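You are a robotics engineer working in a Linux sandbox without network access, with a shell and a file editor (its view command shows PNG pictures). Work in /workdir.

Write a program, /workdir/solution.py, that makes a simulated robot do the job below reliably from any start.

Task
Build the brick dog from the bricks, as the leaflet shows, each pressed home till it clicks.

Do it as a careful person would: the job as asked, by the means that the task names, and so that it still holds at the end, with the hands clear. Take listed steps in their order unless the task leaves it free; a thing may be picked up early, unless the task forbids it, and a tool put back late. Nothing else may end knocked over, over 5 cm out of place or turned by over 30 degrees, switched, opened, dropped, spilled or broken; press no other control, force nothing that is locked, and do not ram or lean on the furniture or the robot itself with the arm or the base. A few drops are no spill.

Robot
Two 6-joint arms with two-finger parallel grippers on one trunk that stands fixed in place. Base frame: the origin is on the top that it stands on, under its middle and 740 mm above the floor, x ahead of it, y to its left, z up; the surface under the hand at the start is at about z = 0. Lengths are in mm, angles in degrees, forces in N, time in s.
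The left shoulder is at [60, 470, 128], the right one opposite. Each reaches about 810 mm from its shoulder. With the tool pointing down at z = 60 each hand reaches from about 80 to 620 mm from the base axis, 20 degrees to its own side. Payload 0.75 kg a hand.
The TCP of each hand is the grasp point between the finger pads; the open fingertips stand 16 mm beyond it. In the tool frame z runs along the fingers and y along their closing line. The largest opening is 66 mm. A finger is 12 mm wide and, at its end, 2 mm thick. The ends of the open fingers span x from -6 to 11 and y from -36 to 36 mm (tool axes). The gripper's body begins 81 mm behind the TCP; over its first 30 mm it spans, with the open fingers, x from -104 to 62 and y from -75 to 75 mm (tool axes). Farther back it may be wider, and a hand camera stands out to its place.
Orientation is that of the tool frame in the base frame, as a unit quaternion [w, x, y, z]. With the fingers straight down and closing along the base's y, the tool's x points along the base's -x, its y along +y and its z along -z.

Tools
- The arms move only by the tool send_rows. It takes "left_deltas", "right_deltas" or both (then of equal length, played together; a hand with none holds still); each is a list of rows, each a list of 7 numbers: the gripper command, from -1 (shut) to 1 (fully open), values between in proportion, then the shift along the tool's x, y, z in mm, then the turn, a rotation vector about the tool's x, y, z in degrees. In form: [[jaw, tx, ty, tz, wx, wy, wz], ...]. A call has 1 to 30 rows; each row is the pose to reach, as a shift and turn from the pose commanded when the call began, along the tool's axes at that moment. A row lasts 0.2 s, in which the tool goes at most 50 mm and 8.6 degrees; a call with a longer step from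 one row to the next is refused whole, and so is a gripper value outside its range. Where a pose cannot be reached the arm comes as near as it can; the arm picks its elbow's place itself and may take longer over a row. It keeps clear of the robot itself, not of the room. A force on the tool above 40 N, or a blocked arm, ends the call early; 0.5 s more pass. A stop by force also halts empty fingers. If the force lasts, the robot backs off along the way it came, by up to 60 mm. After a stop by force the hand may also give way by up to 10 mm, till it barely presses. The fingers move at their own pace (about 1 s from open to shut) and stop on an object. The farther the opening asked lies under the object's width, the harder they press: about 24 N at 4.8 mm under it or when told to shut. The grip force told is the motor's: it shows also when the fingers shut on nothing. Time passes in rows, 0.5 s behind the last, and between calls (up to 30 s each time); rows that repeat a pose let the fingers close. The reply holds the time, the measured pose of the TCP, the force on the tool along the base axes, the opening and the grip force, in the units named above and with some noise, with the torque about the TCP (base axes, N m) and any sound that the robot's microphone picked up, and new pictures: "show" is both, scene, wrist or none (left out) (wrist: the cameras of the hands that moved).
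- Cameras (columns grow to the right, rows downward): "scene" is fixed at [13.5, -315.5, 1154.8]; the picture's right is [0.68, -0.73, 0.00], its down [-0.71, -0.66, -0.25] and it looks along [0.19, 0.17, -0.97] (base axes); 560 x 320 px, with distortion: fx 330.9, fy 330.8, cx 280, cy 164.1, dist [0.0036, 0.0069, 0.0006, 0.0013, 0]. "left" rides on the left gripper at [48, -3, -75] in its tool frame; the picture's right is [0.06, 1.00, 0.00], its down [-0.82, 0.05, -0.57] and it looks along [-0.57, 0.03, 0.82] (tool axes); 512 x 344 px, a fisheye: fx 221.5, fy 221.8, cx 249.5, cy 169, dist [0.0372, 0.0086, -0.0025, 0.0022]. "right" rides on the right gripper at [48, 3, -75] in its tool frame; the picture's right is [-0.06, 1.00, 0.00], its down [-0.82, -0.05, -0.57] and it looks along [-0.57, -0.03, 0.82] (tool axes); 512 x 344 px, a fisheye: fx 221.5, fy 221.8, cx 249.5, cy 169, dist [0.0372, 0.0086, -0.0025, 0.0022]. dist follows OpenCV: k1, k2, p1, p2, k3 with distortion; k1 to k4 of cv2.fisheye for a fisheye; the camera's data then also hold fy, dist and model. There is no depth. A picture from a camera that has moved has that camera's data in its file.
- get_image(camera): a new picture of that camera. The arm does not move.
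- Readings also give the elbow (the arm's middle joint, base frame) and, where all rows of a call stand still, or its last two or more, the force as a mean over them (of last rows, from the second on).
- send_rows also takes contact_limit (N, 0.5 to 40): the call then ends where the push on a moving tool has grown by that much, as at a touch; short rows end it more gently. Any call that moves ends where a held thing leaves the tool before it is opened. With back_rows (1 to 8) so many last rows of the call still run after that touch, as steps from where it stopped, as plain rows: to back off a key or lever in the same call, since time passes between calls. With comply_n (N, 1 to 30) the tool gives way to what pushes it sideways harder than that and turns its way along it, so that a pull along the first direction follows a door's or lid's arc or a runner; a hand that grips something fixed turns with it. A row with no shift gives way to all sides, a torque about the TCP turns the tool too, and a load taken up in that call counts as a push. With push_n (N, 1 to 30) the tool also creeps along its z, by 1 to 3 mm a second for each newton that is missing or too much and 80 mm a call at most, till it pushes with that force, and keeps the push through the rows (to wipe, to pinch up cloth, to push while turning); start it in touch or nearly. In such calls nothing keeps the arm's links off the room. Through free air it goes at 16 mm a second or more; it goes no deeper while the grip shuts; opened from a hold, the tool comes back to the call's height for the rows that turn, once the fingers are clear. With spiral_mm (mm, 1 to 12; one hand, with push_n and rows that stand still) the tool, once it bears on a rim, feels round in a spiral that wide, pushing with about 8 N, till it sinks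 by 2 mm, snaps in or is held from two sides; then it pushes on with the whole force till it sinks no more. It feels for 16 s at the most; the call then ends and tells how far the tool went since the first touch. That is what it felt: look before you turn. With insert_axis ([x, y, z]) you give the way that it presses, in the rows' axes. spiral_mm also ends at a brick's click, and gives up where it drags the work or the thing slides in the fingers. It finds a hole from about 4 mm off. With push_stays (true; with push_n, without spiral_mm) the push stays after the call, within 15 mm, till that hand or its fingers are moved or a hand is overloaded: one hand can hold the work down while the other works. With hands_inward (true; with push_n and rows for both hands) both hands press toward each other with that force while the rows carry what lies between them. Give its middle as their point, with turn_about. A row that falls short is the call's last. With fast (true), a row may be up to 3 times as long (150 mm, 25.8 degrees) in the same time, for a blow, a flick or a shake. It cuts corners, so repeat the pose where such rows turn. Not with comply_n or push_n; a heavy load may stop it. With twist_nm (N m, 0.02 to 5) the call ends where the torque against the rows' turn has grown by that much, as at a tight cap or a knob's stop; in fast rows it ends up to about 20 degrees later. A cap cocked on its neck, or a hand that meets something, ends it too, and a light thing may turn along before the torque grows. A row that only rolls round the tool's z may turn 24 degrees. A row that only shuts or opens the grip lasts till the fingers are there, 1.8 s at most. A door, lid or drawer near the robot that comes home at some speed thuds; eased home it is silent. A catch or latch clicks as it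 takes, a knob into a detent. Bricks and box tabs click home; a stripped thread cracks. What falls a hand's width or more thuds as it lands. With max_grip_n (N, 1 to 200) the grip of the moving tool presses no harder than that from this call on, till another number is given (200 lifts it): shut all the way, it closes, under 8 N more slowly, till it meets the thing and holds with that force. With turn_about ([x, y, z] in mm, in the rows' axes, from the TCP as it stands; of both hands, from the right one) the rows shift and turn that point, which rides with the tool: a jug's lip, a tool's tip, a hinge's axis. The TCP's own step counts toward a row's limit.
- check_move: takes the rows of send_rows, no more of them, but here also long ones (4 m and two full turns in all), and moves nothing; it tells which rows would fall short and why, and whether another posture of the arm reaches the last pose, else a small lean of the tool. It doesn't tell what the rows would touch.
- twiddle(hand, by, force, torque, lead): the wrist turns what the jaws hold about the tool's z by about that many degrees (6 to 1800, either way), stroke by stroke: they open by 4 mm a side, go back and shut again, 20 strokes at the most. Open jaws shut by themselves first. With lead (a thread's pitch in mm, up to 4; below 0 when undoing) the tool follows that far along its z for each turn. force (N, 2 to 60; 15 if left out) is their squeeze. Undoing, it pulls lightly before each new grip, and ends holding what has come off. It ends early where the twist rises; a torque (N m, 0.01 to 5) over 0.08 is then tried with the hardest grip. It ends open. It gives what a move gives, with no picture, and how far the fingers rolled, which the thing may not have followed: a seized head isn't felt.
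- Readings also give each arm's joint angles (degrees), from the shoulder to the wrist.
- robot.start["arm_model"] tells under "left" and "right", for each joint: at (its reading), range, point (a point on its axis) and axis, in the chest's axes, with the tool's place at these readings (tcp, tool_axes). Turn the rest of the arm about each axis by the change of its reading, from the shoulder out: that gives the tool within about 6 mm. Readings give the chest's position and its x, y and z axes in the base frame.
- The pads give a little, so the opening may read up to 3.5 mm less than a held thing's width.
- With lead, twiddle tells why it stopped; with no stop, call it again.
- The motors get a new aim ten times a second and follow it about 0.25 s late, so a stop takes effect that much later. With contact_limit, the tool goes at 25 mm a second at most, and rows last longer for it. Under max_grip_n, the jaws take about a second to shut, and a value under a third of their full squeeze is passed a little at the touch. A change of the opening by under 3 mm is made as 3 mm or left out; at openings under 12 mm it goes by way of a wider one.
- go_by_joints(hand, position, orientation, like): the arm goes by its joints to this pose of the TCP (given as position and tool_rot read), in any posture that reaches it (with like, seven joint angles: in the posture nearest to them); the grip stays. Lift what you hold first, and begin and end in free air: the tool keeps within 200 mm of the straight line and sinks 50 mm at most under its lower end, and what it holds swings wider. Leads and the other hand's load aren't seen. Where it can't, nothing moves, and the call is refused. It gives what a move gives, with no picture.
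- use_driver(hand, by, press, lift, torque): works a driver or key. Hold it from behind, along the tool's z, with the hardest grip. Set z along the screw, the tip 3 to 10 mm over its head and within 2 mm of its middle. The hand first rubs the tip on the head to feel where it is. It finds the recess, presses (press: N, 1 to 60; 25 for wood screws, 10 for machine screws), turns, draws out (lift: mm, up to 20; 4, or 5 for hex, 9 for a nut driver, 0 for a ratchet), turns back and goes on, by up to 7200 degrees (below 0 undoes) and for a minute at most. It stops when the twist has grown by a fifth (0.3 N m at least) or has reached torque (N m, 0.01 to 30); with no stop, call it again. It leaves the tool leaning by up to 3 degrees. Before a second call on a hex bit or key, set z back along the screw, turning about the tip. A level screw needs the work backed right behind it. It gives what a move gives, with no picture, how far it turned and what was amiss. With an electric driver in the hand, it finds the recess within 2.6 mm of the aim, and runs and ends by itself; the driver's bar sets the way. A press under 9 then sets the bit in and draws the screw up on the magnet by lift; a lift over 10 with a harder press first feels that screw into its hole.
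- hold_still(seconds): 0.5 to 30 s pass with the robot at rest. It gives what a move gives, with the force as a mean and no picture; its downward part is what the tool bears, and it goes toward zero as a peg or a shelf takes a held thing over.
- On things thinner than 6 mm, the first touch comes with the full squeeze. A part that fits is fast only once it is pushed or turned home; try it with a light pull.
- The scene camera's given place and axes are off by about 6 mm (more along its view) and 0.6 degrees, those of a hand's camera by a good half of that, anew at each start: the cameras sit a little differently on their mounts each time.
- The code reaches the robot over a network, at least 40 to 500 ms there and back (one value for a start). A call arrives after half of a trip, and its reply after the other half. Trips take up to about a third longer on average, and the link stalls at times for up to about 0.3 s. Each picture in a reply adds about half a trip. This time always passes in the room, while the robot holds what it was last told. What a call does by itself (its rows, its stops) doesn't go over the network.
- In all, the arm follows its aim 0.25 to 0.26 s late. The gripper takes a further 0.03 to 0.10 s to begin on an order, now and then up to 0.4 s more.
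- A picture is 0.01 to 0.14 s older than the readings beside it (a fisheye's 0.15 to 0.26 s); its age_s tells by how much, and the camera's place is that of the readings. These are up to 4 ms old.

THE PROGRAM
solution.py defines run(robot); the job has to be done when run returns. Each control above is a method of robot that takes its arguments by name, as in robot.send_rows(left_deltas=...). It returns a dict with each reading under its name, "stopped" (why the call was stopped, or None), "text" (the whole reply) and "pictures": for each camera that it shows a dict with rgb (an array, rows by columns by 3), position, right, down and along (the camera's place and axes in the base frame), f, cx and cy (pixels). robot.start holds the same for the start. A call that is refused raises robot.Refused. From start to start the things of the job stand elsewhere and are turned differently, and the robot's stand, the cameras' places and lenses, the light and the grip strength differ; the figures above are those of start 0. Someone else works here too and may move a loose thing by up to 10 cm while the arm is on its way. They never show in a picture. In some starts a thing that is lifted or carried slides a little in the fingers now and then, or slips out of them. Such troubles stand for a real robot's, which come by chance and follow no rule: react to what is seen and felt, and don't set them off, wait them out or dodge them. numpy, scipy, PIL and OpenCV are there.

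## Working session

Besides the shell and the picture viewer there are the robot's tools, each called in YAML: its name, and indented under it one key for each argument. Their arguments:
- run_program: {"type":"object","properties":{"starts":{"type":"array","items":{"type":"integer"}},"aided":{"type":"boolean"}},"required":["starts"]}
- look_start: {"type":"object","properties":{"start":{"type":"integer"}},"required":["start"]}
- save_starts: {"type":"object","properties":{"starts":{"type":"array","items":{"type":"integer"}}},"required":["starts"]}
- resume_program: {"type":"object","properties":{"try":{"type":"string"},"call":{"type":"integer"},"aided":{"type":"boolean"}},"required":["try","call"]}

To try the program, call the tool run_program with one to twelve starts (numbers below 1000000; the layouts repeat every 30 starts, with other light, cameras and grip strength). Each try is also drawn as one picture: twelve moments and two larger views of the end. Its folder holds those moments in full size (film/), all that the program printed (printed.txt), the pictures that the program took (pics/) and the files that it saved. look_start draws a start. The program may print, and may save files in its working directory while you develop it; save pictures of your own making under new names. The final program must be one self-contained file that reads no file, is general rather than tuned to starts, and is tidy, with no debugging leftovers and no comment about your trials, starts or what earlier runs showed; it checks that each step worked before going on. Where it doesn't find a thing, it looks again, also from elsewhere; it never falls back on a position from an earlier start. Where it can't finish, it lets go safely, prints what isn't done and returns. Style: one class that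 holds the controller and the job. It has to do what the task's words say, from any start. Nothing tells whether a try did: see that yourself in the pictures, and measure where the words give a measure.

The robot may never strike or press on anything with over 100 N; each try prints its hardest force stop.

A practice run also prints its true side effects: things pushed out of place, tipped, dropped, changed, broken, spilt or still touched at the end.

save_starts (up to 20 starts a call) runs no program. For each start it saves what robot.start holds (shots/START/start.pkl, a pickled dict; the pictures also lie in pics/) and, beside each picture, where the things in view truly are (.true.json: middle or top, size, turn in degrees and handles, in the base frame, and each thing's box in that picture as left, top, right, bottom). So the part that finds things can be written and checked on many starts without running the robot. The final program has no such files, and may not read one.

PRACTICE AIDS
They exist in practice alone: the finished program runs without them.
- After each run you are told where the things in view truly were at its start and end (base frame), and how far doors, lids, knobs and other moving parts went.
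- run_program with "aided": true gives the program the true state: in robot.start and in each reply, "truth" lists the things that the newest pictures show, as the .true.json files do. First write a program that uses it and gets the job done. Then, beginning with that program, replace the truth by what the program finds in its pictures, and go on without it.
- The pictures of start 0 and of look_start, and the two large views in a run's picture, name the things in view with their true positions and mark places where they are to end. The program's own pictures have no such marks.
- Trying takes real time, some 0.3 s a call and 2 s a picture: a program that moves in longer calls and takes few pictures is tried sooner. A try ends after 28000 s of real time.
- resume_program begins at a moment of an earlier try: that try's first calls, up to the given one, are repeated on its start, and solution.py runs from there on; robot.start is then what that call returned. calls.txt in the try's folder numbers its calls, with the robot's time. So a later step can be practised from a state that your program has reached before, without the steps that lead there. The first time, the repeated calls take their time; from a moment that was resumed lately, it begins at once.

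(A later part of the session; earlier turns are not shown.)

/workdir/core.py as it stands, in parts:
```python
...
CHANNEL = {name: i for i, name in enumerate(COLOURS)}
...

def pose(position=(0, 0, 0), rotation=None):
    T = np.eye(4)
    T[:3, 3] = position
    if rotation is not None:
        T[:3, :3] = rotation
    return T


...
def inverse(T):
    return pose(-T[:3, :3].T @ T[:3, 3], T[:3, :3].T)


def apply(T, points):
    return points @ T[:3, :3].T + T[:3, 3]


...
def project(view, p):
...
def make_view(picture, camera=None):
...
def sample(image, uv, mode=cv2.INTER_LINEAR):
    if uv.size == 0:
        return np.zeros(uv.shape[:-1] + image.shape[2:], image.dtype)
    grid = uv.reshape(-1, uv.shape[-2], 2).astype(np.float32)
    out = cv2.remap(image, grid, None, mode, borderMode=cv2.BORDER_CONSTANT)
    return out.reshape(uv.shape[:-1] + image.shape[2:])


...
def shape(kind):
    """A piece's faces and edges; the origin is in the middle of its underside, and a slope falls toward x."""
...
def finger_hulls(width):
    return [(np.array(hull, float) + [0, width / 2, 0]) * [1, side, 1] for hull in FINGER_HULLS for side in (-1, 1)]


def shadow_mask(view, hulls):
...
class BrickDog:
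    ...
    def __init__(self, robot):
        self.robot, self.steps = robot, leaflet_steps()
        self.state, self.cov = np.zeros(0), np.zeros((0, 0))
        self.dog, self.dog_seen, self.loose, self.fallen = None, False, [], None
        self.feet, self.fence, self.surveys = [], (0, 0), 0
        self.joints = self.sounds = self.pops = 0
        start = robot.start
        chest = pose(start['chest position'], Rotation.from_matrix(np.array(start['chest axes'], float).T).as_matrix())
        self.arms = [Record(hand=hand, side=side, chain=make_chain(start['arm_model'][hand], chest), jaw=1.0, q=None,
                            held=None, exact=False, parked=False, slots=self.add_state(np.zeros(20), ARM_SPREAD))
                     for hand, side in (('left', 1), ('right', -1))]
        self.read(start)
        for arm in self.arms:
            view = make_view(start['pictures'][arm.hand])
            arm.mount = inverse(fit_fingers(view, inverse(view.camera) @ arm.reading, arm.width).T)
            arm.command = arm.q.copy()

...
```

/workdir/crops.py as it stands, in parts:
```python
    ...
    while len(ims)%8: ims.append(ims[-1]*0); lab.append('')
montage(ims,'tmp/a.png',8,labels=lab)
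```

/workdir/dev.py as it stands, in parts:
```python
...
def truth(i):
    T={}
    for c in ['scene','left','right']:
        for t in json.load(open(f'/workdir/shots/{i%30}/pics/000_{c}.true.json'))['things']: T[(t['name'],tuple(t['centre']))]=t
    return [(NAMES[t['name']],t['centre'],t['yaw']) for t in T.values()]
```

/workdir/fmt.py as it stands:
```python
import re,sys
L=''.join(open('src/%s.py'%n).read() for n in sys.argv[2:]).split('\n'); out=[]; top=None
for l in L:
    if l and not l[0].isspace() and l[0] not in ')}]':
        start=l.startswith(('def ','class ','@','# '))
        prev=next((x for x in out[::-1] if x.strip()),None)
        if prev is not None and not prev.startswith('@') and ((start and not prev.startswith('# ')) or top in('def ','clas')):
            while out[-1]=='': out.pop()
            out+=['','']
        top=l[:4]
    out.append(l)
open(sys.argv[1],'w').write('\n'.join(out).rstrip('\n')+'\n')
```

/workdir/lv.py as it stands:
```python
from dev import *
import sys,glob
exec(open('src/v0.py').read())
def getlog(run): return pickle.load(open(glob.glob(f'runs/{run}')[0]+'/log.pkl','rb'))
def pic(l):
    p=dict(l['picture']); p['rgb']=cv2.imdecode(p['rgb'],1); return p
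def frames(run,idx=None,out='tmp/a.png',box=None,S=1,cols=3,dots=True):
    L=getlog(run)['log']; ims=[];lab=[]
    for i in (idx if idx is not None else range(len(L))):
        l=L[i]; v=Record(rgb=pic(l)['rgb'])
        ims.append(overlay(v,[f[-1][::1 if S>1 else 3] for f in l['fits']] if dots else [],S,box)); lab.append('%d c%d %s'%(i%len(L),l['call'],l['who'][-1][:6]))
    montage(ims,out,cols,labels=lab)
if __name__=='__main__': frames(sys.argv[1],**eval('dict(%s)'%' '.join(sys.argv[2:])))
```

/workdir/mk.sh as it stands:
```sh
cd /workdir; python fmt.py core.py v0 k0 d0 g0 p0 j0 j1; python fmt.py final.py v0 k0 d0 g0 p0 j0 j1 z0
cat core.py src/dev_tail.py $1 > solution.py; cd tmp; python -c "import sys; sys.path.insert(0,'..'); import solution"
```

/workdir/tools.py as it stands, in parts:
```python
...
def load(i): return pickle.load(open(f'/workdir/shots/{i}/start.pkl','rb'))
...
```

```bash
cd /workdir && export OMP_NUM_THREADS=1 OPENBLAS_NUM_THREADS=1 && sh mk.sh && time python dbg.py "[(7,1),(10,1),(13,1),(28,1)]"; cat dev.py | head -40
```

```text
(7, 1)
HIT 5 ('white 2x8', array([542., 154., -32.]), 'left', (180, 24, 24, 0), np.float64(15.2)) held white 2x8 dog [271. -68. 386.] ['advance', 'deliver', 'bring', 'travel', 'go']
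    [535.29 160.2   65.91] [ 0.42 -0.07 -0.9 ] [ 0.9  -0.12  0.43] [  36.84   32.55   75.77  -16.82   48.31 -139.86] room -38.9 [634.36 -42.   -35.84] [100. 215.] 300
    [263.84 -71.49 122.04] [-0.35 -0.22 -0.91] [-0.83 -0.38  0.41] [60.99 51.41 30.21 22.35 95.22 92.56] room 49.0 [299.76 -53.97  44.8 ] [12.7 12.7] 4.3
  hit -36.39493010239062 [535.27 160.21  84.96] [634.36 -42.   -35.84] [100. 215.] 300
[[  36.84   31.31   74.08  -16.21   51.14 -140.81]
 [  36.84   28.54   66.08  -14.57   61.62 -143.77]
 [  38.32    0.72  106.79  -17.29   49.56 -138.39]
 [  57.7    12.46   91.03   22.95   76.8    80.48]
 [  60.84   48.47   30.63   22.8    94.84   92.3 ]
 [  60.99   51.41   30.21   22.35   95.22   92.56]
 [  60.99   51.41   30.21   22.35   95.22   92.56]]
there is no way to grasp the blue plate [('blue plate', array([ 207., -559.,  -39.]))]

(10, 1)
HIT 11 ('white 2x4', array([ 188., -550.,  -59.]), 'right', (180, 0, -8, -10), np.float64(9.8)) held None dog [ 321. -122.  449.] ['advance', 'pick', 'approach', 'travel', 'go']
    [ 319.41 -191.43  158.79] [ 0.01  0.01 -1.  ] [-0.02 -1.   -0.01] [ 47.11   5.29  96.83  -0.09  76.02 -39.2 ] room 40.7 [ 319.74 -193.99  102.4 ] [ 4.7 12.7] 4.3
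    [ 219.34 -595.1   105.37] [-0.22  0.03 -0.98] [ 0.51 -0.85 -0.14] [ -33.28  -17.1   131.86   -6.27   75.21 -150.18] room -40.1 [    0. -1135.     0.] [3000.  500.] 2000
  hit -34.07112471179357 [ 219.34 -595.1   105.37] [    0. -1135.     0.] [3000.  500.] 2000
[[  47.11    5.28   96.82   -0.09   76.02  -39.2 ]
 [  47.11    5.28   96.82   -0.09   76.02  -39.2 ]
 [  47.11    5.28   96.82   -0.09   76.02  -39.2 ]
 [ -33.28  -17.1   131.86   -6.27   75.21 -150.18]
 [ -33.28  -17.1   131.86   -6.27   75.21 -150.18]
 [ -33.28  -17.1   131.86   -6.27   75.21 -150.18]
 [ -33.28  -17.1   131.86   -6.27   75.21 -150.18]]
HIT 11 ('white 2x4', array([ 188., -550.,  -59.]), 'right', (180, 0, -8, -10), np.float64(9.8)) held None dog [ 321. -122.  449.] ['advance', 'pick', 'approach', 'travel', 'go']
    [ 219.32 -595.09  105.35] [-0.22  0.03 -0.98] [ 0.51 -0.85 -0.14] [ -33.28  -17.1   131.87   -6.27   75.21 -150.18] room -40.1 [    0. -1135.     0.] [3000.  500.] 2000
    [ 208.08 -577.37   75.37] [-0.22  0.03 -0.98] [ 0.51 -0.85 -0.14] [ -31.06  -17.67  138.86   -5.99   68.98 -147.44] room -22.3 [    0. -1135.     0.] [3000.  500.] 2000
  hit -30.468006363529298 [ 221.01 -591.5    90.2 ] [    0. -1135.     0.] [3000.  500.] 2000
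[[ -33.28  -17.1   131.87   -6.27   75.21 -150.18]
 [ -33.28  -17.1   131.87   -6.27   75.21 -150.18]
 [ -33.28  -17.1   131.87   -6.27   75.21 -150.18]
 [ -31.44  -14.26  135.84   -6.09   68.6  -147.74]
 [ -31.06  -17.67  138.86   -5.99   68.98 -147.44]
 [ -31.06  -17.67  138.86   -5.99   68.98 -147.44]
 [ -31.06  -17.67  138.86   -5.99   68.98 -147.44]]
there is no free way 11 ('white 2x4', array([ 188., -550.,  -59.]), 'right', (180, 0, -8, -10), np.float64(9.8)) held white 2x4 dog [ 321. -122.  449.] ['advance', 'deliver', 'bring', 'travel', 'go']
    [ 201.15 -565.87   56.68] [-0.21  0.02 -0.98] [ 0.51 -0.85 -0.13] [ -29.36  -17.89  143.27   -5.79   64.49 -145.42] room -10.4 [    0. -1135.     0.] [3000.  500.] 2000
    [321.58 -89.03 170.32] [ 0.    0.14 -0.99] [-0.02 -0.99 -0.14] [ 53.55  16.99  79.21   4.65  76.51 -33.5 ] room 50.7 [321.42 -98.    89.6 ] [20.7 12.7] 4.3

(13, 1)
there is no free way 15 ('orange 2x2', array([ 167., -571.,  116.]), 'right', (270, -24, 40, 0), np.float64(18.1)) held orange 2x2 dog [ 392. -146.  469.] ['deliver', 'put_down', 'put_down', 'travel', 'go']
    [ 204.16 -567.82   51.54] [-0.64 -0.02 -0.77] [-0.77 -0.03  0.64] [-19.36   3.94 132.95 -13.09  81.4  -14.44] room 6.0 [    0. -1156.     0.] [3000.  500.] 2000
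    [ 326.25 -480.     65.4 ] [-0.64 -0.   -0.77] [-0.77  0.    0.64] [ -1.89  18.49 107.81  -0.6   94.02  -1.25] room 9.5 [1035.    0.    0.] [ 500. 3000.] 2000

(28, 1)
HIT 11 ('white 2x4', array([  82., -621.,  169.]), 'right', (180, -24, 32, 0), np.float64(14.1)) held None dog [ 334. -134.  450.] ['advance', 'pick', 'approach', 'travel', 'go']
    [ 333.64 -200.75  157.31] [ 0.01  0.01 -1.  ] [ 0.   -1.   -0.01] [ 45.55   6.41  96.52   0.3   76.34 -46.6 ] room 39.4 [ 334.  -206.   102.4] [ 4.7 12.7] 4.3
    [ 138.22 -659.04  101.42] [-0.43  0.3  -0.85] [-0.69  0.49  0.53] [-54.64  -1.27 125.05 -10.71  87.65 -18.53] room -7.7 [    0.   -1286.29     0.  ] [3000.  500.] 2000
  hit -1.7193491972309403 [ 138.22 -659.04  101.42] [    0.   -1286.29     0.  ] [3000.  500.] 2000
[[ 45.55   6.41  96.52   0.3   76.34 -46.6 ]
 [ 45.55   6.41  96.52   0.3   76.34 -46.6 ]
 [ 45.55   6.41  96.52   0.3   76.34 -46.6 ]
 [-54.64  -1.27 125.05 -10.71  87.65 -18.53]
 [-54.64  -1.27 125.05 -10.71  87.65 -18.53]
 [-54.64  -1.27 125.05 -10.71  87.65 -18.53]
 [-54.64  -1.27 125.05 -10.71  87.65 -18.53]]
HIT 11 ('white 2x4', array([  82., -621.,  169.]), 'right', (180, -24, 32, 0), np.float64(14.1)) held None dog [ 334. -134.  450.] ['advance', 'pick', 'approach', 'travel', 'go']
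    [ 138.21 -659.03  101.41] [-0.43  0.3  -0.85] [-0.69  0.49  0.53] [-54.64  -1.27 125.05 -10.71  87.65 -18.53] room -7.7 [    0.   -1286.29     0.  ] [3000.  500.] 2000
    [ 121.02 -647.     71.42] [-0.43  0.3  -0.85] [-0.69  0.49  0.53] [-56.14  -0.86 131.66 -11.63  80.53 -18.31] room 4.3 [    0.   -1286.29     0.  ] [3000.  500.] 2000
  hit -2.268010153469959 [ 131.85 -659.58   86.22] [    0.   -1286.29     0.  ] [3000.  500.] 2000
[[-54.64  -1.27 125.05 -10.71  87.65 -18.53]
 [-54.64  -1.27 125.05 -10.71  87.65 -18.53]
 [-54.64  -1.27 125.05 -10.71  87.65 -18.53]
 [-56.74   1.21 129.09 -11.92  80.9  -18.87]
 [-56.14  -0.86 131.66 -11.63  80.53 -18.31]
 [-56.14  -0.86 131.66 -11.63  80.53 -18.31]
 [-56.14  -0.86 131.66 -11.63  80.53 -18.31]]
there is no free way 11 ('white 2x4', array([  82., -621.,  169.]), 'right', (180, -24, 32, 0), np.float64(14.1)) held white 2x4 dog [ 334. -134.  450.] ['advance', 'deliver', 'bring', 'travel', 'go']
    [ 109.94 -639.62   52.7 ] [-0.43  0.3  -0.85] [-0.7   0.49  0.52] [-57.26  -0.42 135.73 -12.44  75.51 -18.05] room 12.2 [    0.   -1286.29     0.  ] [3000.  500.] 2000
    [ 334.   -114.33  166.1 ] [ 0.    0.53 -0.85] [-0.    0.85  0.53] [ 42.91   5.78 101.72  30.41  54.11 116.99] room 50.4 [ 334.  -110.    89.6] [20.7 12.7] 4.3

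import sys; sys.path.insert(0,'/workdir/src')
from tools import montage, load
import pickle, json, time, cv2, numpy as np
np.set_printoptions(suppress=True,precision=2,linewidth=160)
def overlay(view,uvs,S=3,box=None,cols=((0,255,255),(255,0,255),(255,255,0),(0,0,255))):
    im=(255*(view.rgb[...,::-1]/255.)**0.75).astype(np.uint8)
    x0,y0,x1,y1=box or (0,0,im.shape[1],im.shape[0])
    x0=max(0,int(x0));y0=max(0,int(y0))
    im=cv2.resize(im[y0:int(y1),x0:int(x1)],None,fx=S,fy=S,interpolation=cv2.INTER_CUBIC)
    for uv,c in zip(uvs,cols*20):
        for u,v in uv: cv2.circle(im,(int(round(((u-x0+.5)*S-.5)*4)),int(round(((v-y0+.5)*S-.5)*4))),3,c,-1,cv2.LINE_AA,2)
    return im
PAL=np.array([(60,100,120),(0,200,0),(255,255,255),(0,140,255),(0,0,255),(255,80,0),(0,0,0)],np.float32)
def colim(v): return (np.stack(v.colour,-1)@PAL).astype(np.uint8)
from scipy.spatial.transform import Rotation
def qR(q): return Rotation.from_quat([*q[1:],q[0]]).as_matrix()
NAMES={'green base plate':'base','white two-by-four brick':'white 2x4','red round brick':'red round','orange two-by-two brick':'orange 2x2','white two-by-eight brick':'white 2x8','black two-by-three brick':'black 2x3','orange two-by-three brick':'orange 2x3','orange two-by-two sloped brick':'orange slope','blue two-by-three building plate':'blue plate','white one-by-two brick':'white 1x2','orange two-by-four brick':'orange 2x4','black round plate':'black round','black two-by-two sloped brick':'black slope'}
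def truth(i):
    T={}
    for c in ['scene','left','right']:
        for t in json.load(open(f'/workdir/shots/{i%30}/pics/000_{c}.true.json'))['things']: T[(t['name'],tuple(t['centre']))]=t
    return [(NAMES[t['name']],t['centre'],t['yaw']) for t in T.values()]
real	0m44.637s
user	1m23.749s
sys	0m0.282s
```

View /workdir/start0/pics/000_scene.png

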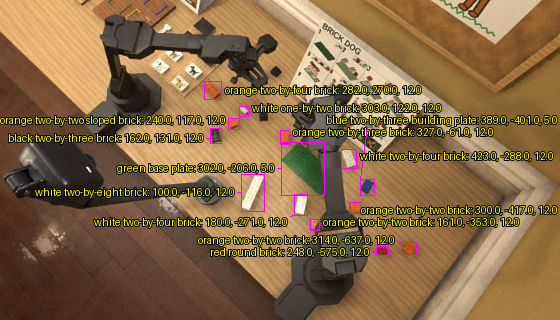

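```bash
cd /workdir && cat > wall.py <<'E'
from dev import *
from core import *
ims=[]
for i in [0,4,7,10,13,17,21,25,28]:
    s=load(i); p=s['pictures']['scene']; im=np.ascontiguousarray(p['rgb'][...,::-1])
    R=np.c_[p['right'],p['down'],p['along']]; c=np.array(p['position'])
    for y,col in((-700,(0,255,0)),(-750,(255,0,0)),(-800,(0,0,255))):
        P=np.array([(x,y,0) for x in range(-100,700,25)],float); L=(P-c)@R
        for u,v in L[:,:2]/L[:,2:]*p['f']+[p['cx'],p['cy']]: cv2.circle(im,(int(u),int(v)),1,col,-1)
    for x,col in((550,(0,255,0)),(600,(255,0,0)),(650,(0,0,255))):
        P=np.array([(x,y,0) for y in range(-800,500,25)],float); L=(P-c)@R
        for u,v in L[:,:2]/L[:,2:]*p['f']+[p['cx'],p['cy']]: cv2.circle(im,(int(u),int(v)),1,col,-1)
    cv2.putText(im,str(i),(10,20),0,.7,(255,255,255),2); ims.append(im)
cv2.imwrite('tmp/a.png',np.vstack([np.hstack(ims[k:k+3]) for k in (0,3,6)]))
for i in range(30):
    T=truth(i); print(i,min(c[1] for k,c,y in T),max(c[0] for k,c,y in T),max(c[1] for k,c,y in T),end=' | ')
E
python wall.py
```

```text
0 -637.0 423.0 270.0 | 1 -469.0 492.0 328.0 | 2 -436.0 547.0 370.0 | 3 -610.0 413.0 173.0 | 4 -511.0 461.0 345.0 | 5 -553.0 536.0 257.0 | 6 -517.0 568.0 345.0 | 7 -559.0 542.0 191.0 | 8 -488.0 461.0 432.0 | 9 -520.0 481.0 174.0 | 10 -550.0 481.0 320.0 | 11 -504.0 610.0 285.0 | 12 -475.0 466.0 222.0 | 13 -571.0 419.0 231.0 | 14 -354.0 509.0 383.0 | 15 -344.0 501.0 364.0 | 16 -595.0 474.0 265.0 | 17 -615.0 451.0 268.0 | 18 -360.0 486.0 320.0 | 19 -513.0 502.0 196.0 | 20 -598.0 559.0 188.0 | 21 -424.0 453.0 389.0 | 22 -417.0 498.0 321.0 | 23 -530.0 428.0 297.0 | 24 -340.0 440.0 243.0 | 25 -301.0 524.0 421.0 | 26 -445.0 459.0 277.0 | 27 -527.0 458.0 284.0 | 28 -673.0 528.0 136.0 | 29 -527.0 441.0 238.0 | 
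```

View /workdir/tmp/a.png

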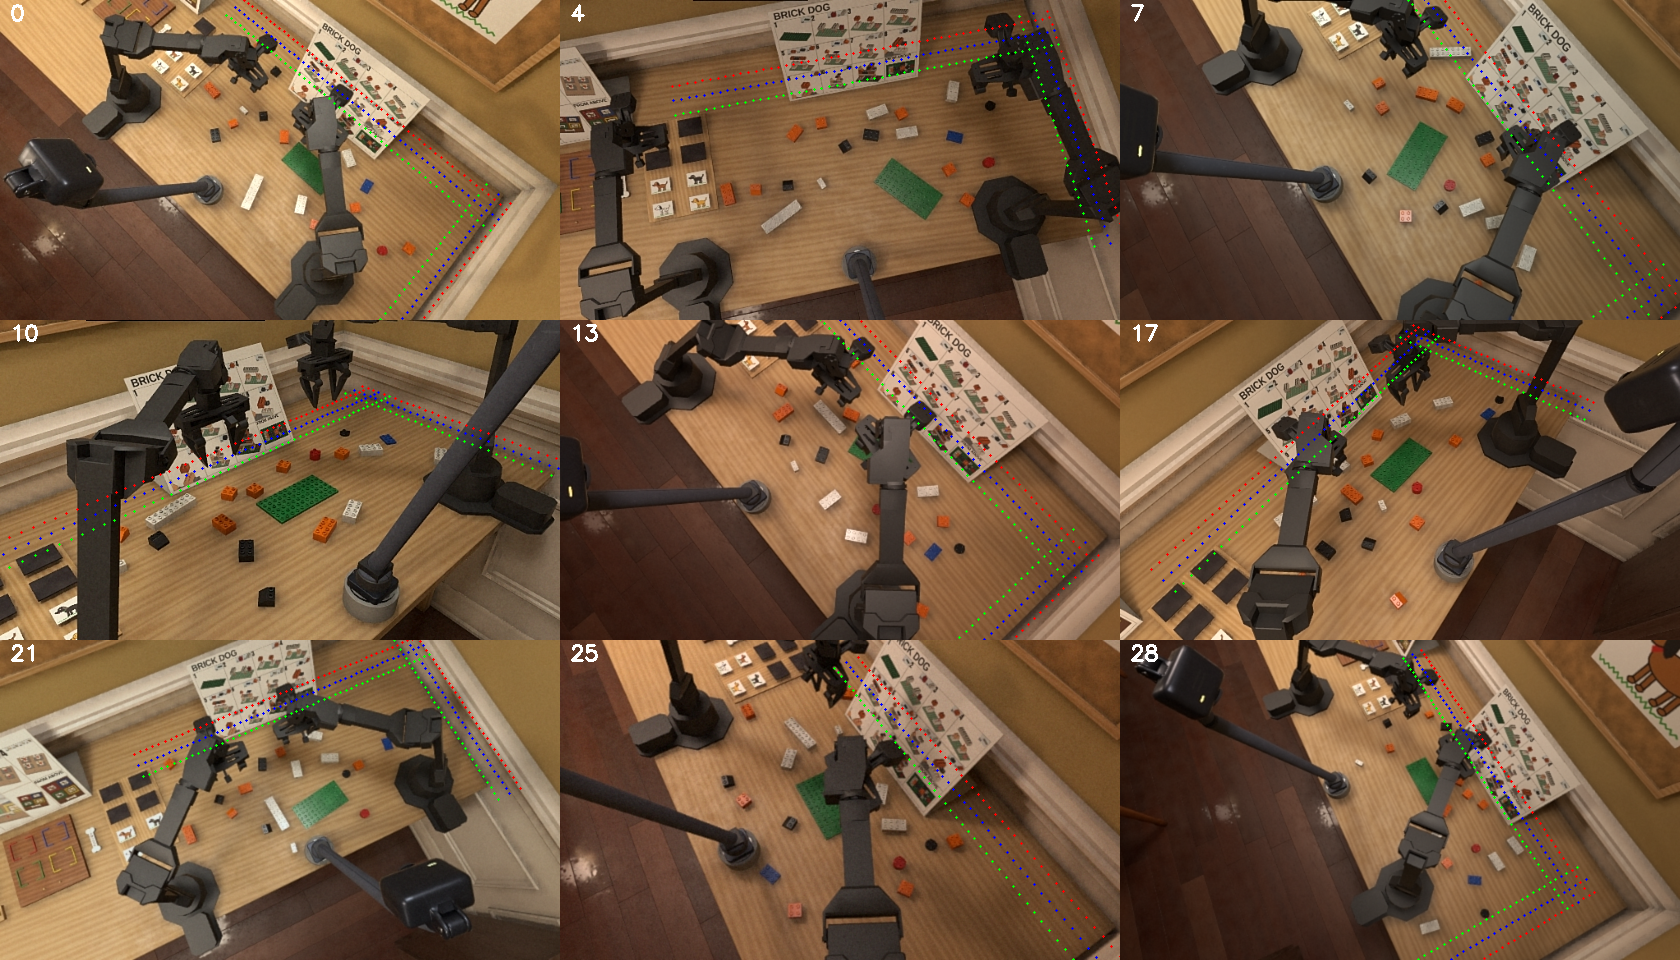

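```bash
cd /workdir && python -c "
import pickle,numpy as np
f=pickle.load(open('tmp/feet.pkl','rb'))
for i in range(30): print(i,np.round(f[i]),end=' | ')
"; sed -i 's/\[0,4,7,10,13,17,21,25,28\]/[1,2,8,14,15,18,22,24,26]/' wall.py; python wall.py >/dev/null; grep -n "def sheet_feet" -A28 src/d0.py
```

```text
0 [ 476. -344.   72.] | 1 [ 538. -216.   32.] | 2 [ 534. -268.  132.] | 3 [ 488. -408.  -16.] | 4 [ 528. -312.  108.] | 5 [ 522. -288.   84.] | 6 [ 548. -292.   76.] | 7 [ 544. -144.   60.] | 8 [ 462. -224.  192.] | 9 [ 558. -384.   40.] | 10 [ 546. -320.  104.] | 11 [ 526. -240.  176.] | 12 [ 480. -216.    4.] | 13 [ 528. -388.    8.] | 14 [ 482. -208.  208.] | 15 [540. -20. 168.] | 16 [ 530. -340.   76.] | 17 [ 530. -384. -172.] | 18 [ 526. -264.  152.] | 19 [ 540. -428.   -8.] | 20 [ 550. -452.  -32.] | 21 [ 560. -104.   92.] | 22 [532. -64. 112.] | 23 [ 540. -308.  120.] | 24 [ 476. -224.  -40.] | 25 [ 472. -148.  280.] | 26 [ 536. -320.  100.] | 27 [ 540. -184.   48.] | 28 [ 534. -444. -200.] | 29 [ 536. -392.   36.] | 72:def sheet_feet(view, hidden):
73-    """Where standing sheets meet the table, as x and the span of y."""
74-    bare = view.colour[CHANNEL['wood']] * (hidden == 0)
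75-    for outline in sheets(view, hidden):
76-        points = on_level(view, outline, 0)
77-        before = project(view, apply(inverse(view.camera), points - [7, 0, 0]))
78-        foot = points[(points[:, 0] < np.percentile(points[:, 0], 3) + 12) & (sample(bare, before) > 0.5)]
79-        if len(foot) > 40 and np.ptp(foot[:, 1]) > 70 and foot[:, 0].min() > 400:
80-            yield np.median(foot[:, 0]), foot[:, 1].min(), foot[:, 1].max()
81-
82-def sheet_mask(view, hidden, foot):
83-    """The pixels of the leaflet; where its foot is known, without a white brick that lies before it."""
84-    mask = cv2.drawContours(np.zeros_like(hidden), sheets(view, hidden), -1, 1, cv2.FILLED)
85-    v, u = np.nonzero(mask)
86-    if foot and len(u):
87-        points = on_level(view, np.c_[u, v], 0)
88-        mask[v, u] = (points[:, 0] > foot[0] - 6) | (points[:, 1] < foot[1] - 30) | (points[:, 1] > foot[2] + 30)
89-    return mask
90-
91-def blobs(view, hidden, foot, families=FAMILIES):
92-    """Coloured patches. 'cut' is the share of the outline that something hides; 'sure' tells the directions without."""
93-    sheet = sheet_mask(view, hidden, foot)
94-    blocked, beside = (cv2.dilate(mask, np.ones((3, 3), np.uint8)) for mask in (hidden | (1 - view.usable), sheet))
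95-    for colours in families:
96-        for contour in patches(view, colours, hidden | sheet, 70 * view.K[0, 0] / (view.camera[2, 3] - BRICK)):
97-            u, v = contour[:, 0].T
98-            moments, spans = cv2.moments(cv2.convexHull(contour)), contour[:, 0] @ COMPASS.T
99-            touching, inside = (blocked | beside)[v, u], cv2.drawContours(np.zeros_like(hidden), [contour], 0, 1, cv2.FILLED) > 0
100-            yield Record(colours=colours, shares={c: view.colour[CHANNEL[c]][inside].mean() for c in colours},
```

View /workdir/tmp/a.png

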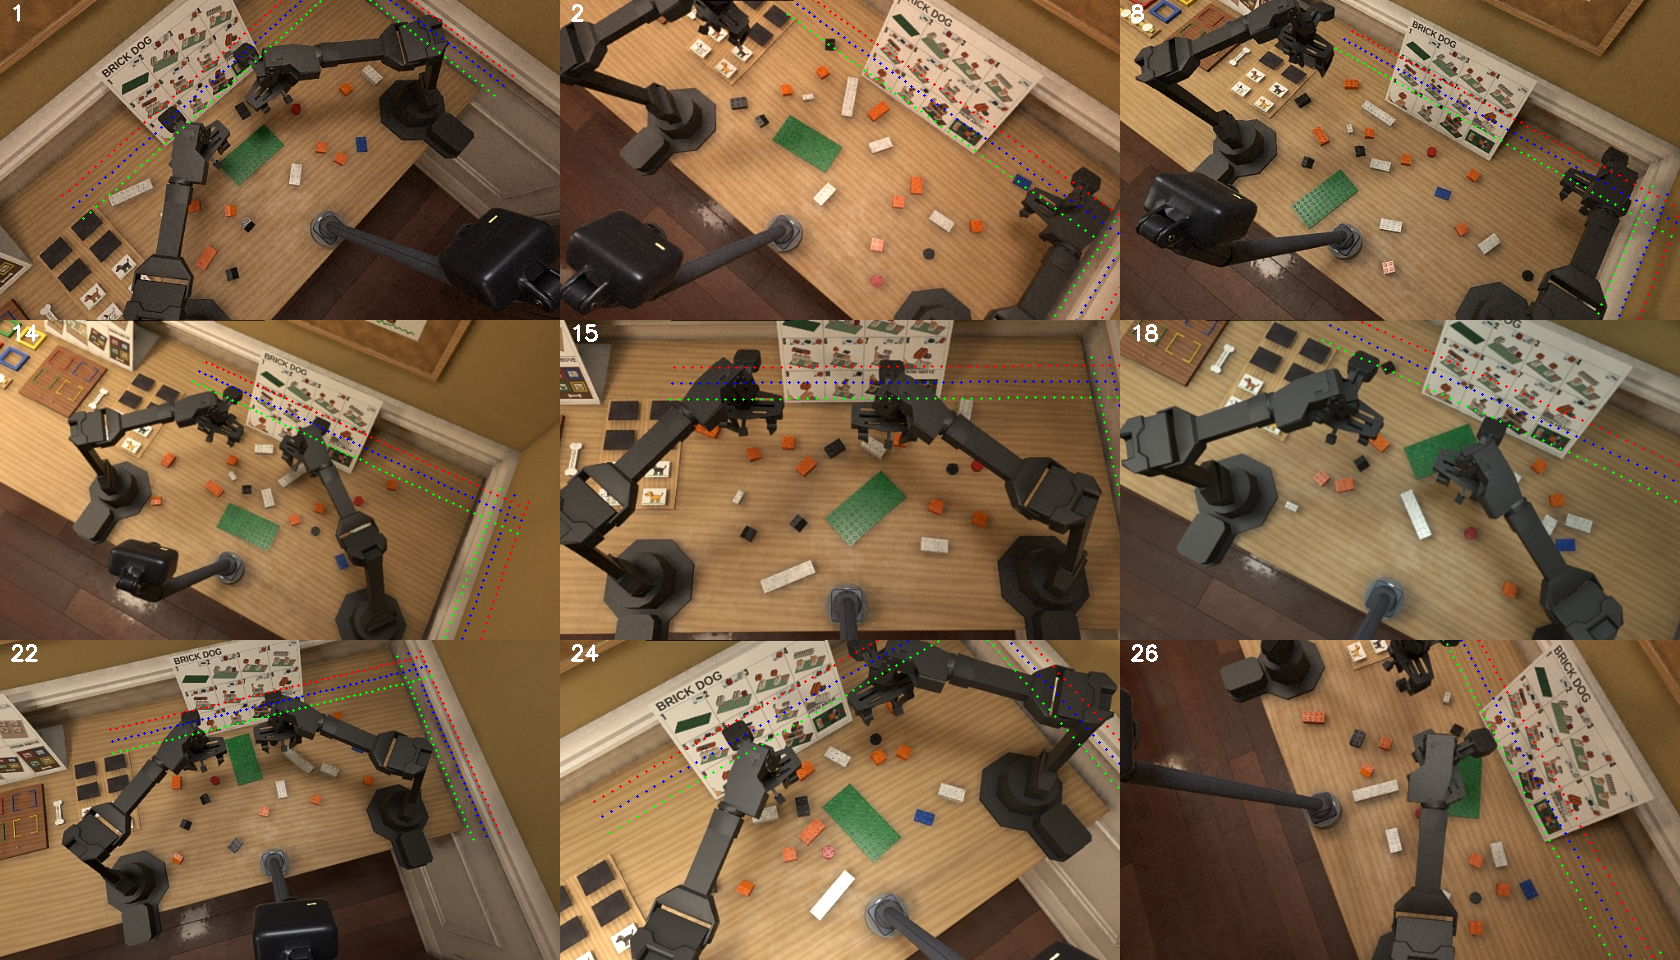

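```bash
cd /workdir && cat src/d0.py | sed -n 1,72p; grep -n "^def sample" -A12 src/v0.py; grep -n "^def project" -A14 src/v0.py; grep -n "^def make_view" -A32 src/v0.py; cat bench.py | head -30; ls runs
```

```text
# Finding things in a picture

COMPASS = np.c_[np.cos(np.arange(24) * np.pi / 12), np.sin(np.arange(24) * np.pi / 12)]
FAMILIES = (('white', 'black'), ('orange',), ('red',), ('blue',))
UP, UPRIGHT = np.array([0.0, 0.0, 1.0]), np.eye(4)

def symmetry(kind):
    s = shape(kind)
    return 360 if s.form == 'slope' else 90 if s.half[0] == s.half[1] else 180

def family(kind):
    return next(colours for colours in FAMILIES if KINDS[kind][0] in colours)

@lru_cache(None)
def hull_points(kind):
    s = shape(kind)
    points = np.vstack([s.corners] + [stud + ring(STUD_RADIUS, STUD_HEIGHT, 6)[0] for stud in s.studs])
    return points[ConvexHull(points).vertices]

def resting(kind, rotation, level=0.0):
    """The pose of a turned piece with its middle over the origin and its lowest point on a level."""
    x, y, _ = rotation[:, 2] * shape(kind).height / 2
    return pose((-x, -y, level - (hull_points(kind) @ rotation[2]).min()), rotation)

@lru_cache(None)
def attitudes(kind):
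    """All the ways that a fallen piece may be tipped, each with whether it then lies flat on a face."""
    ways = []
    for tilt in range(0, 181, 15):
        step = 15 if 30 < tilt < 150 else 30 if tilt % 180 else 360
        for side in range(0, symmetry(kind), step):
            rotation = turn(y=tilt) @ turn(z=side)
            ways.append((rotation, (shape(kind).planes[:, :3] @ rotation[2]).min() < -0.99))
    return ways

def finger_hulls(width):
    return [(np.array(hull, float) + [0, width / 2, 0]) * [1, side, 1] for hull in FINGER_HULLS for side in (-1, 1)]

def shadow_mask(view, hulls):
    mask, back = np.zeros(view.usable.shape, np.uint8), inverse(view.camera)
    for corners in hulls:
        for face in apply(back, corners)[ConvexHull(corners).simplices]:
            border = np.vstack([np.linspace(a, b, 8) for a, b in zip(face, np.roll(face, -1, 0))])
            if border[:, 2].max() > 0:
                cv2.fillPoly(mask, [project(view, border).round().astype(np.int32)], 1)
    return mask

def on_level(view, uv, z):
    directions, eye = rays(view, uv) @ view.camera[:3, :3].T, view.camera[:3, 3]
    return eye + directions * ((z - eye[2]) / np.minimum(directions[:, 2:], -0.05))

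def is_below(view, point):
    eye = view.camera[:3, 3]
    return np.linalg.norm(point[:2] - eye[:2]) < 1.25 * eye[2] + 20

def patches(view, colours, hidden, widest=None):
    """Outlines of what has one of the colours; with widest (px), without the parts that are wider than that."""
    chance = sum(view.colour[CHANNEL[c]] for c in colours)
    mask = cv2.morphologyEx((chance > 0.5).astype(np.uint8), cv2.MORPH_CLOSE, np.ones((3, 3)))
    mask &= view.usable & (hidden == 0)
    if widest:
        core = cv2.distanceTransform(np.pad(mask, 1, mode='edge'), cv2.DIST_L2, 5)[1:-1, 1:-1] > widest / 2
        mask &= cv2.distanceTransform(1 - core.astype(np.uint8), cv2.DIST_L2, 5) > widest * 0.54 + 1
    mask = cv2.morphologyEx(mask, cv2.MORPH_OPEN, np.ones((3, 3)))
    return [c for c in cv2.findContours(mask, cv2.RETR_EXTERNAL, cv2.CHAIN_APPROX_NONE)[0] if cv2.contourArea(c) > 30]

def sheets(view, hidden):
    """Outlines of white things that are larger than any brick."""
    return [c for c in patches(view, ('white',), hidden) if np.ptp(on_level(view, c, 0), axis=0).max() > 190]

def sheet_feet(view, hidden):
151:def sample(image, uv, mode=cv2.INTER_LINEAR):
152-    if uv.size == 0:
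153-        return np.zeros(uv.shape[:-1] + image.shape[2:], image.dtype)
154-    grid = uv.reshape(-1, uv.shape[-2], 2).astype(np.float32)
155-    out = cv2.remap(image, grid, None, mode, borderMode=cv2.BORDER_CONSTANT)
156-    return out.reshape(uv.shape[:-1] + image.shape[2:])
157-
158-def ring(radius, z, count):
159-    a = (np.arange(count) + 0.5) * 2 * np.pi / count
160-    out = np.c_[np.cos(a), np.sin(a), np.zeros(count)]
161-    return out * radius + [0, 0, z], np.c_[-out[:, 1], out[:, 0], out[:, 2]], out
162-
163-def line(a, b, spacing=1.6):
67:def project(view, p):
68-    x, y, z = p[..., 0], p[..., 1], p[..., 2]
69-    k = view.dist
70-    if view.fisheye:
71-        r = np.hypot(x, y) + 1e-9
72-        a = np.arctan2(r, z)
73-        a2 = a * a
74-        s = a * (1 + a2 * (k[0] + a2 * (k[1] + a2 * (k[2] + a2 * k[3])))) / r
75-        u, v = x * s, y * s
76-    else:
77-        z = np.maximum(z, 1.0)
78-        x, y = x / z, y / z
79-        r2 = np.minimum(x * x + y * y, 4.0)
80-        s = 1 + r2 * (k[0] + r2 * (k[1] + r2 * k[4]))
81-        u = x * s + 2 * k[2] * x * y + k[3] * (r2 + 2 * x * x)
133:def make_view(picture, camera=None):
134-    axes = np.array([picture['right'], picture['down'], picture['along']], float).T
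135-    view = Record(rgb=np.ascontiguousarray(picture['rgb'][..., :3]), fisheye=picture.get('model') == 'fisheye',
136-                  dist=np.array(picture.get('dist', np.zeros(5)), float),
137-                  K=np.array([[picture['f'], 0, picture['cx']], [0, picture.get('fy', picture['f']), picture['cy']], [0, 0, 1.0]]),
138-                  camera=pose(picture['position'], Rotation.from_matrix(axes).as_matrix()) if camera is None else camera)
139-    tone = cv2.GaussianBlur(np.sqrt(view.rgb.astype(np.float32) + 8) * 20, (0, 0), 0.6)
140-    view.gx = cv2.Scharr(tone, cv2.CV_32F, 1, 0) / 32
141-    view.gy = cv2.Scharr(tone, cv2.CV_32F, 0, 1) / 32
142-    h, w = view.rgb.shape[:2]
143-    view.usable = np.zeros((h, w), np.uint8)
144-    view.usable[2:-2, 2:-2] = 1
145-    if view.fisheye:
146-        v, u = np.mgrid[:h, :w]
147-        view.usable[np.hypot(u - picture['cx'], v - picture['cy']) > 255] = 0
148-    view.colour = colour_maps(view)
149-    return view
150-
151-def sample(image, uv, mode=cv2.INTER_LINEAR):
152-    if uv.size == 0:
153-        return np.zeros(uv.shape[:-1] + image.shape[2:], image.dtype)
154-    grid = uv.reshape(-1, uv.shape[-2], 2).astype(np.float32)
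155-    out = cv2.remap(image, grid, None, mode, borderMode=cv2.BORDER_CONSTANT)
156-    return out.reshape(uv.shape[:-1] + image.shape[2:])
157-
158-def ring(radius, z, count):
159-    a = (np.arange(count) + 0.5) * 2 * np.pi / count
160-    out = np.c_[np.cos(a), np.sin(a), np.zeros(count)]
161-    return out * radius + [0, 0, z], np.c_[-out[:, 1], out[:, 0], out[:, 2]], out
162-
163-def line(a, b, spacing=1.6):
164-    a, b = np.array(a, float), np.array(b, float)
165-    length = np.linalg.norm(b - a)
"""detector benchmark on logged scan frames"""
from lv import *
import core
from core import *
from collections import Counter
from multiprocessing import Pool
def one(run):
    L=getlog(run)['log']; out=[]; pos={}
    scans=[l for l in L if 'scan' in l['who'] and l.get('truth')]
    for l in scans[:20]+scans[20:140:4]:
        v=make_view(pic(l),l['camera']); hulls=[apply(l['tool'],h) for h in finger_hulls(l['width'])]
        if l.get('held') and l.get('grip') is not None: hulls.append(apply(l['tool']@l['grip'],hull_points(l['held'])))
        if l.get('dog'):
            hulls+=[apply(l['dog'][0]@p,hull_points(k)) for k,p in [('base',np.eye(4))]+[(s.kind,s.site) for s in leaflet_steps()[:l['dog'][1]-1]]]
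        hid=shadow_mask(v,hulls); tr=[(NAMES[t['name']],np.array(t['centre'])) for t in l['truth'] if t['name'] in NAMES and t['centre'][2]<13 and 'base' not in t['name']]
        for b in blobs(v,hid,l.get('foot')):
            c=on_level(v,b.centre,10)[0]
            if not is_below(v,c) or c[0]<-70 or b.cut>=.05 or min(np.hypot(c[0]-60,c[1]-s*470) for s in(1,-1))>760: continue
            k,p=min(tr,key=lambda t:np.linalg.norm(t[1]-c),default=(None,c+99))
            if np.linalg.norm(p-c)>35 or family(k)!=b.colours: k='?'+b.colours[0]
            gs=identify(v,b,finger_covers(l['tool'],l['width']),(5,5,2,1,1,5))
            out.append((k,gs[0].kind if gs else None,run,l['call'],c.round().tolist(),gs and round(gs[0].fit.match,2),b.centre))
    return out
if __name__=='__main__':
    runs=[r[5:] for r in sorted(glob.glob('runs/02[5-7]_*'))]
    R=sum(Pool(2).map(one,runs),[]); pickle.dump(R,open('tmp/bench.pkl','wb'))
    for k in sorted({r[0] for r in R}): print(k,dict(Counter(r[1] for r in R if r[0]==k).most_common()))
002_start1
004_start0
005_start0
006_start0
007_start0
007_start6
008_start0
008_start6
009_start0
010_start0
011_start0
012_start0
013_start0
014_start0
015_start0
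016_start0
017_start0
017_start28
018_start0
019_start0
020_start0
020_start1
021_start0
022_start0
022_start1
022_start2
023_start0
024_start0
025_start0
025_start1
025_start3
025_start4
025_start5
025_start6
026_start11
026_start3
026_start5
026_start9
027_start10
027_start2
027_start7
027_start8
028_start7
```

```bash
cd /workdir && cat > edge.py <<'E'
from lv import *
from core import *
def bare_share(views,points):
    seen=bare=0
    for v in views:
        uv=project(v,apply(inverse(v.camera),points)); ok=(v.usable&(v.hidden==0)).astype(np.float32)
        seen=seen+sample(ok,uv); bare=bare+sample(ok*v.colour[CHANNEL['wood']],uv)
    return bare/np.maximum(seen,1e-3)
ims=[]
for run in [r[5:] for r in sorted(glob.glob('runs/02[5-7]_*'))]:
    L=getlog(run)['log']; V=[]
    for l in [l for l in L if 'survey' in l['who']][:20]:
        v=make_view(pic(l),l['camera']); v.hidden=shadow_mask(v,[apply(l['tool'],h) for h in finger_hulls(l['width'])]); V.append(v)
    P=np.array([[(x,y,0) for y in range(700,-1000,-5)] for x in range(900,-200,-5)],float)
    B=bare_share(V,P.reshape(-1,3)).reshape(P.shape[:2]); im=(B*255).astype(np.uint8); cv2.putText(im,run,(5,200),0,.5,128,2); ims.append(im)
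while len(ims)%4: ims.append(ims[0]*0)
cv2.imwrite('tmp/a.png',np.vstack([np.hstack(ims[k:k+4]) for k in range(0,len(ims),4)]))
E
export OMP_NUM_THREADS=1; python edge.py
```

```text
Traceback (most recent call last):
  File "/workdir/edge.py", line 15, in <module>
    B=bare_share(V,P.reshape(-1,3)).reshape(P.shape[:2]); im=(B*255).astype(np.uint8); cv2.putText(im,run,(5,200),0,.5,128,2); ims.append(im)
      ~~~~~~~~~~^^^^^^^^^^^^^^^^^^^
  File "/workdir/edge.py", line 7, in bare_share
    seen=seen+sample(ok,uv); bare=bare+sample(ok*v.colour[CHANNEL['wood']],uv)
              ~~~~~~^^^^^^^
  File "/workdir/core.py", line 170, in sample
    out = cv2.remap(image, grid, None, mode, borderMode=cv2.BORDER_CONSTANT)
cv2.error: OpenCV(4.12.0) /io/opencv/modules/imgproc/src/imgwarp.cpp:1713: error: (-215:Assertion failed) dst.cols < SHRT_MAX && dst.rows < SHRT_MAX && src.cols < SHRT_MAX && src.rows < SHRT_MAX in function 'remap'
```

View /workdir/tmp/a.png

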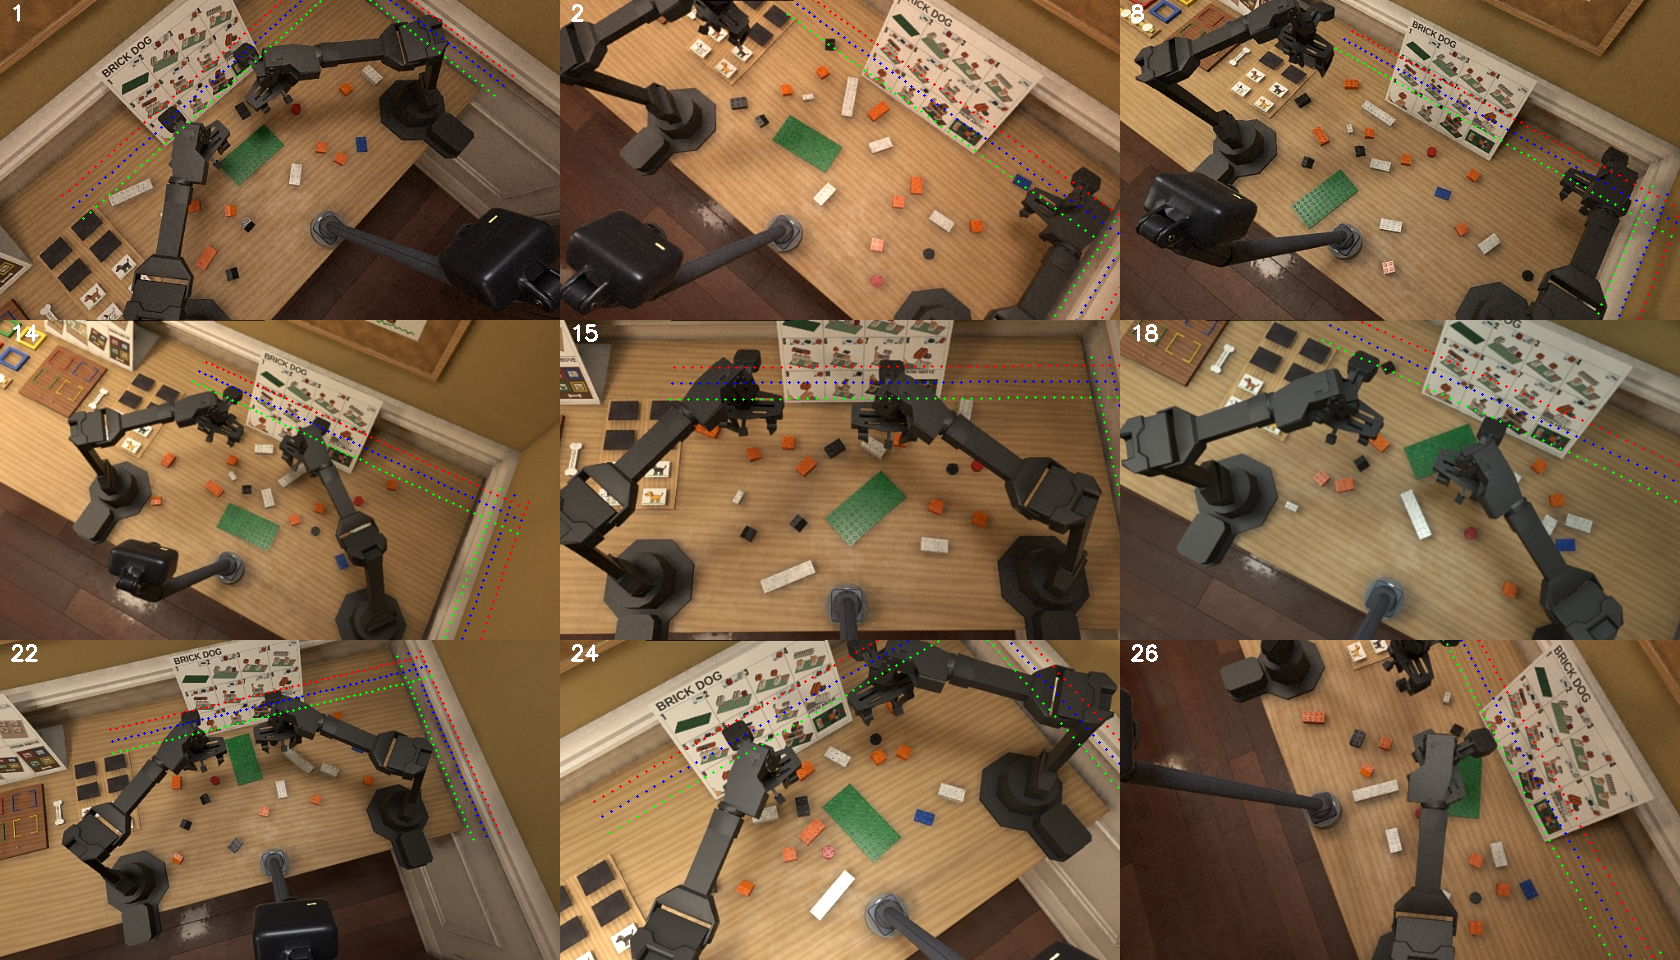

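```bash
cd /workdir && sed -i 's/B=bare_share(V,P.reshape(-1,3)).reshape(P.shape\[:2\])/B=bare_share(V,P)/' edge.py && export OMP_NUM_THREADS=1; python edge.py
```

```text
(no output)
```

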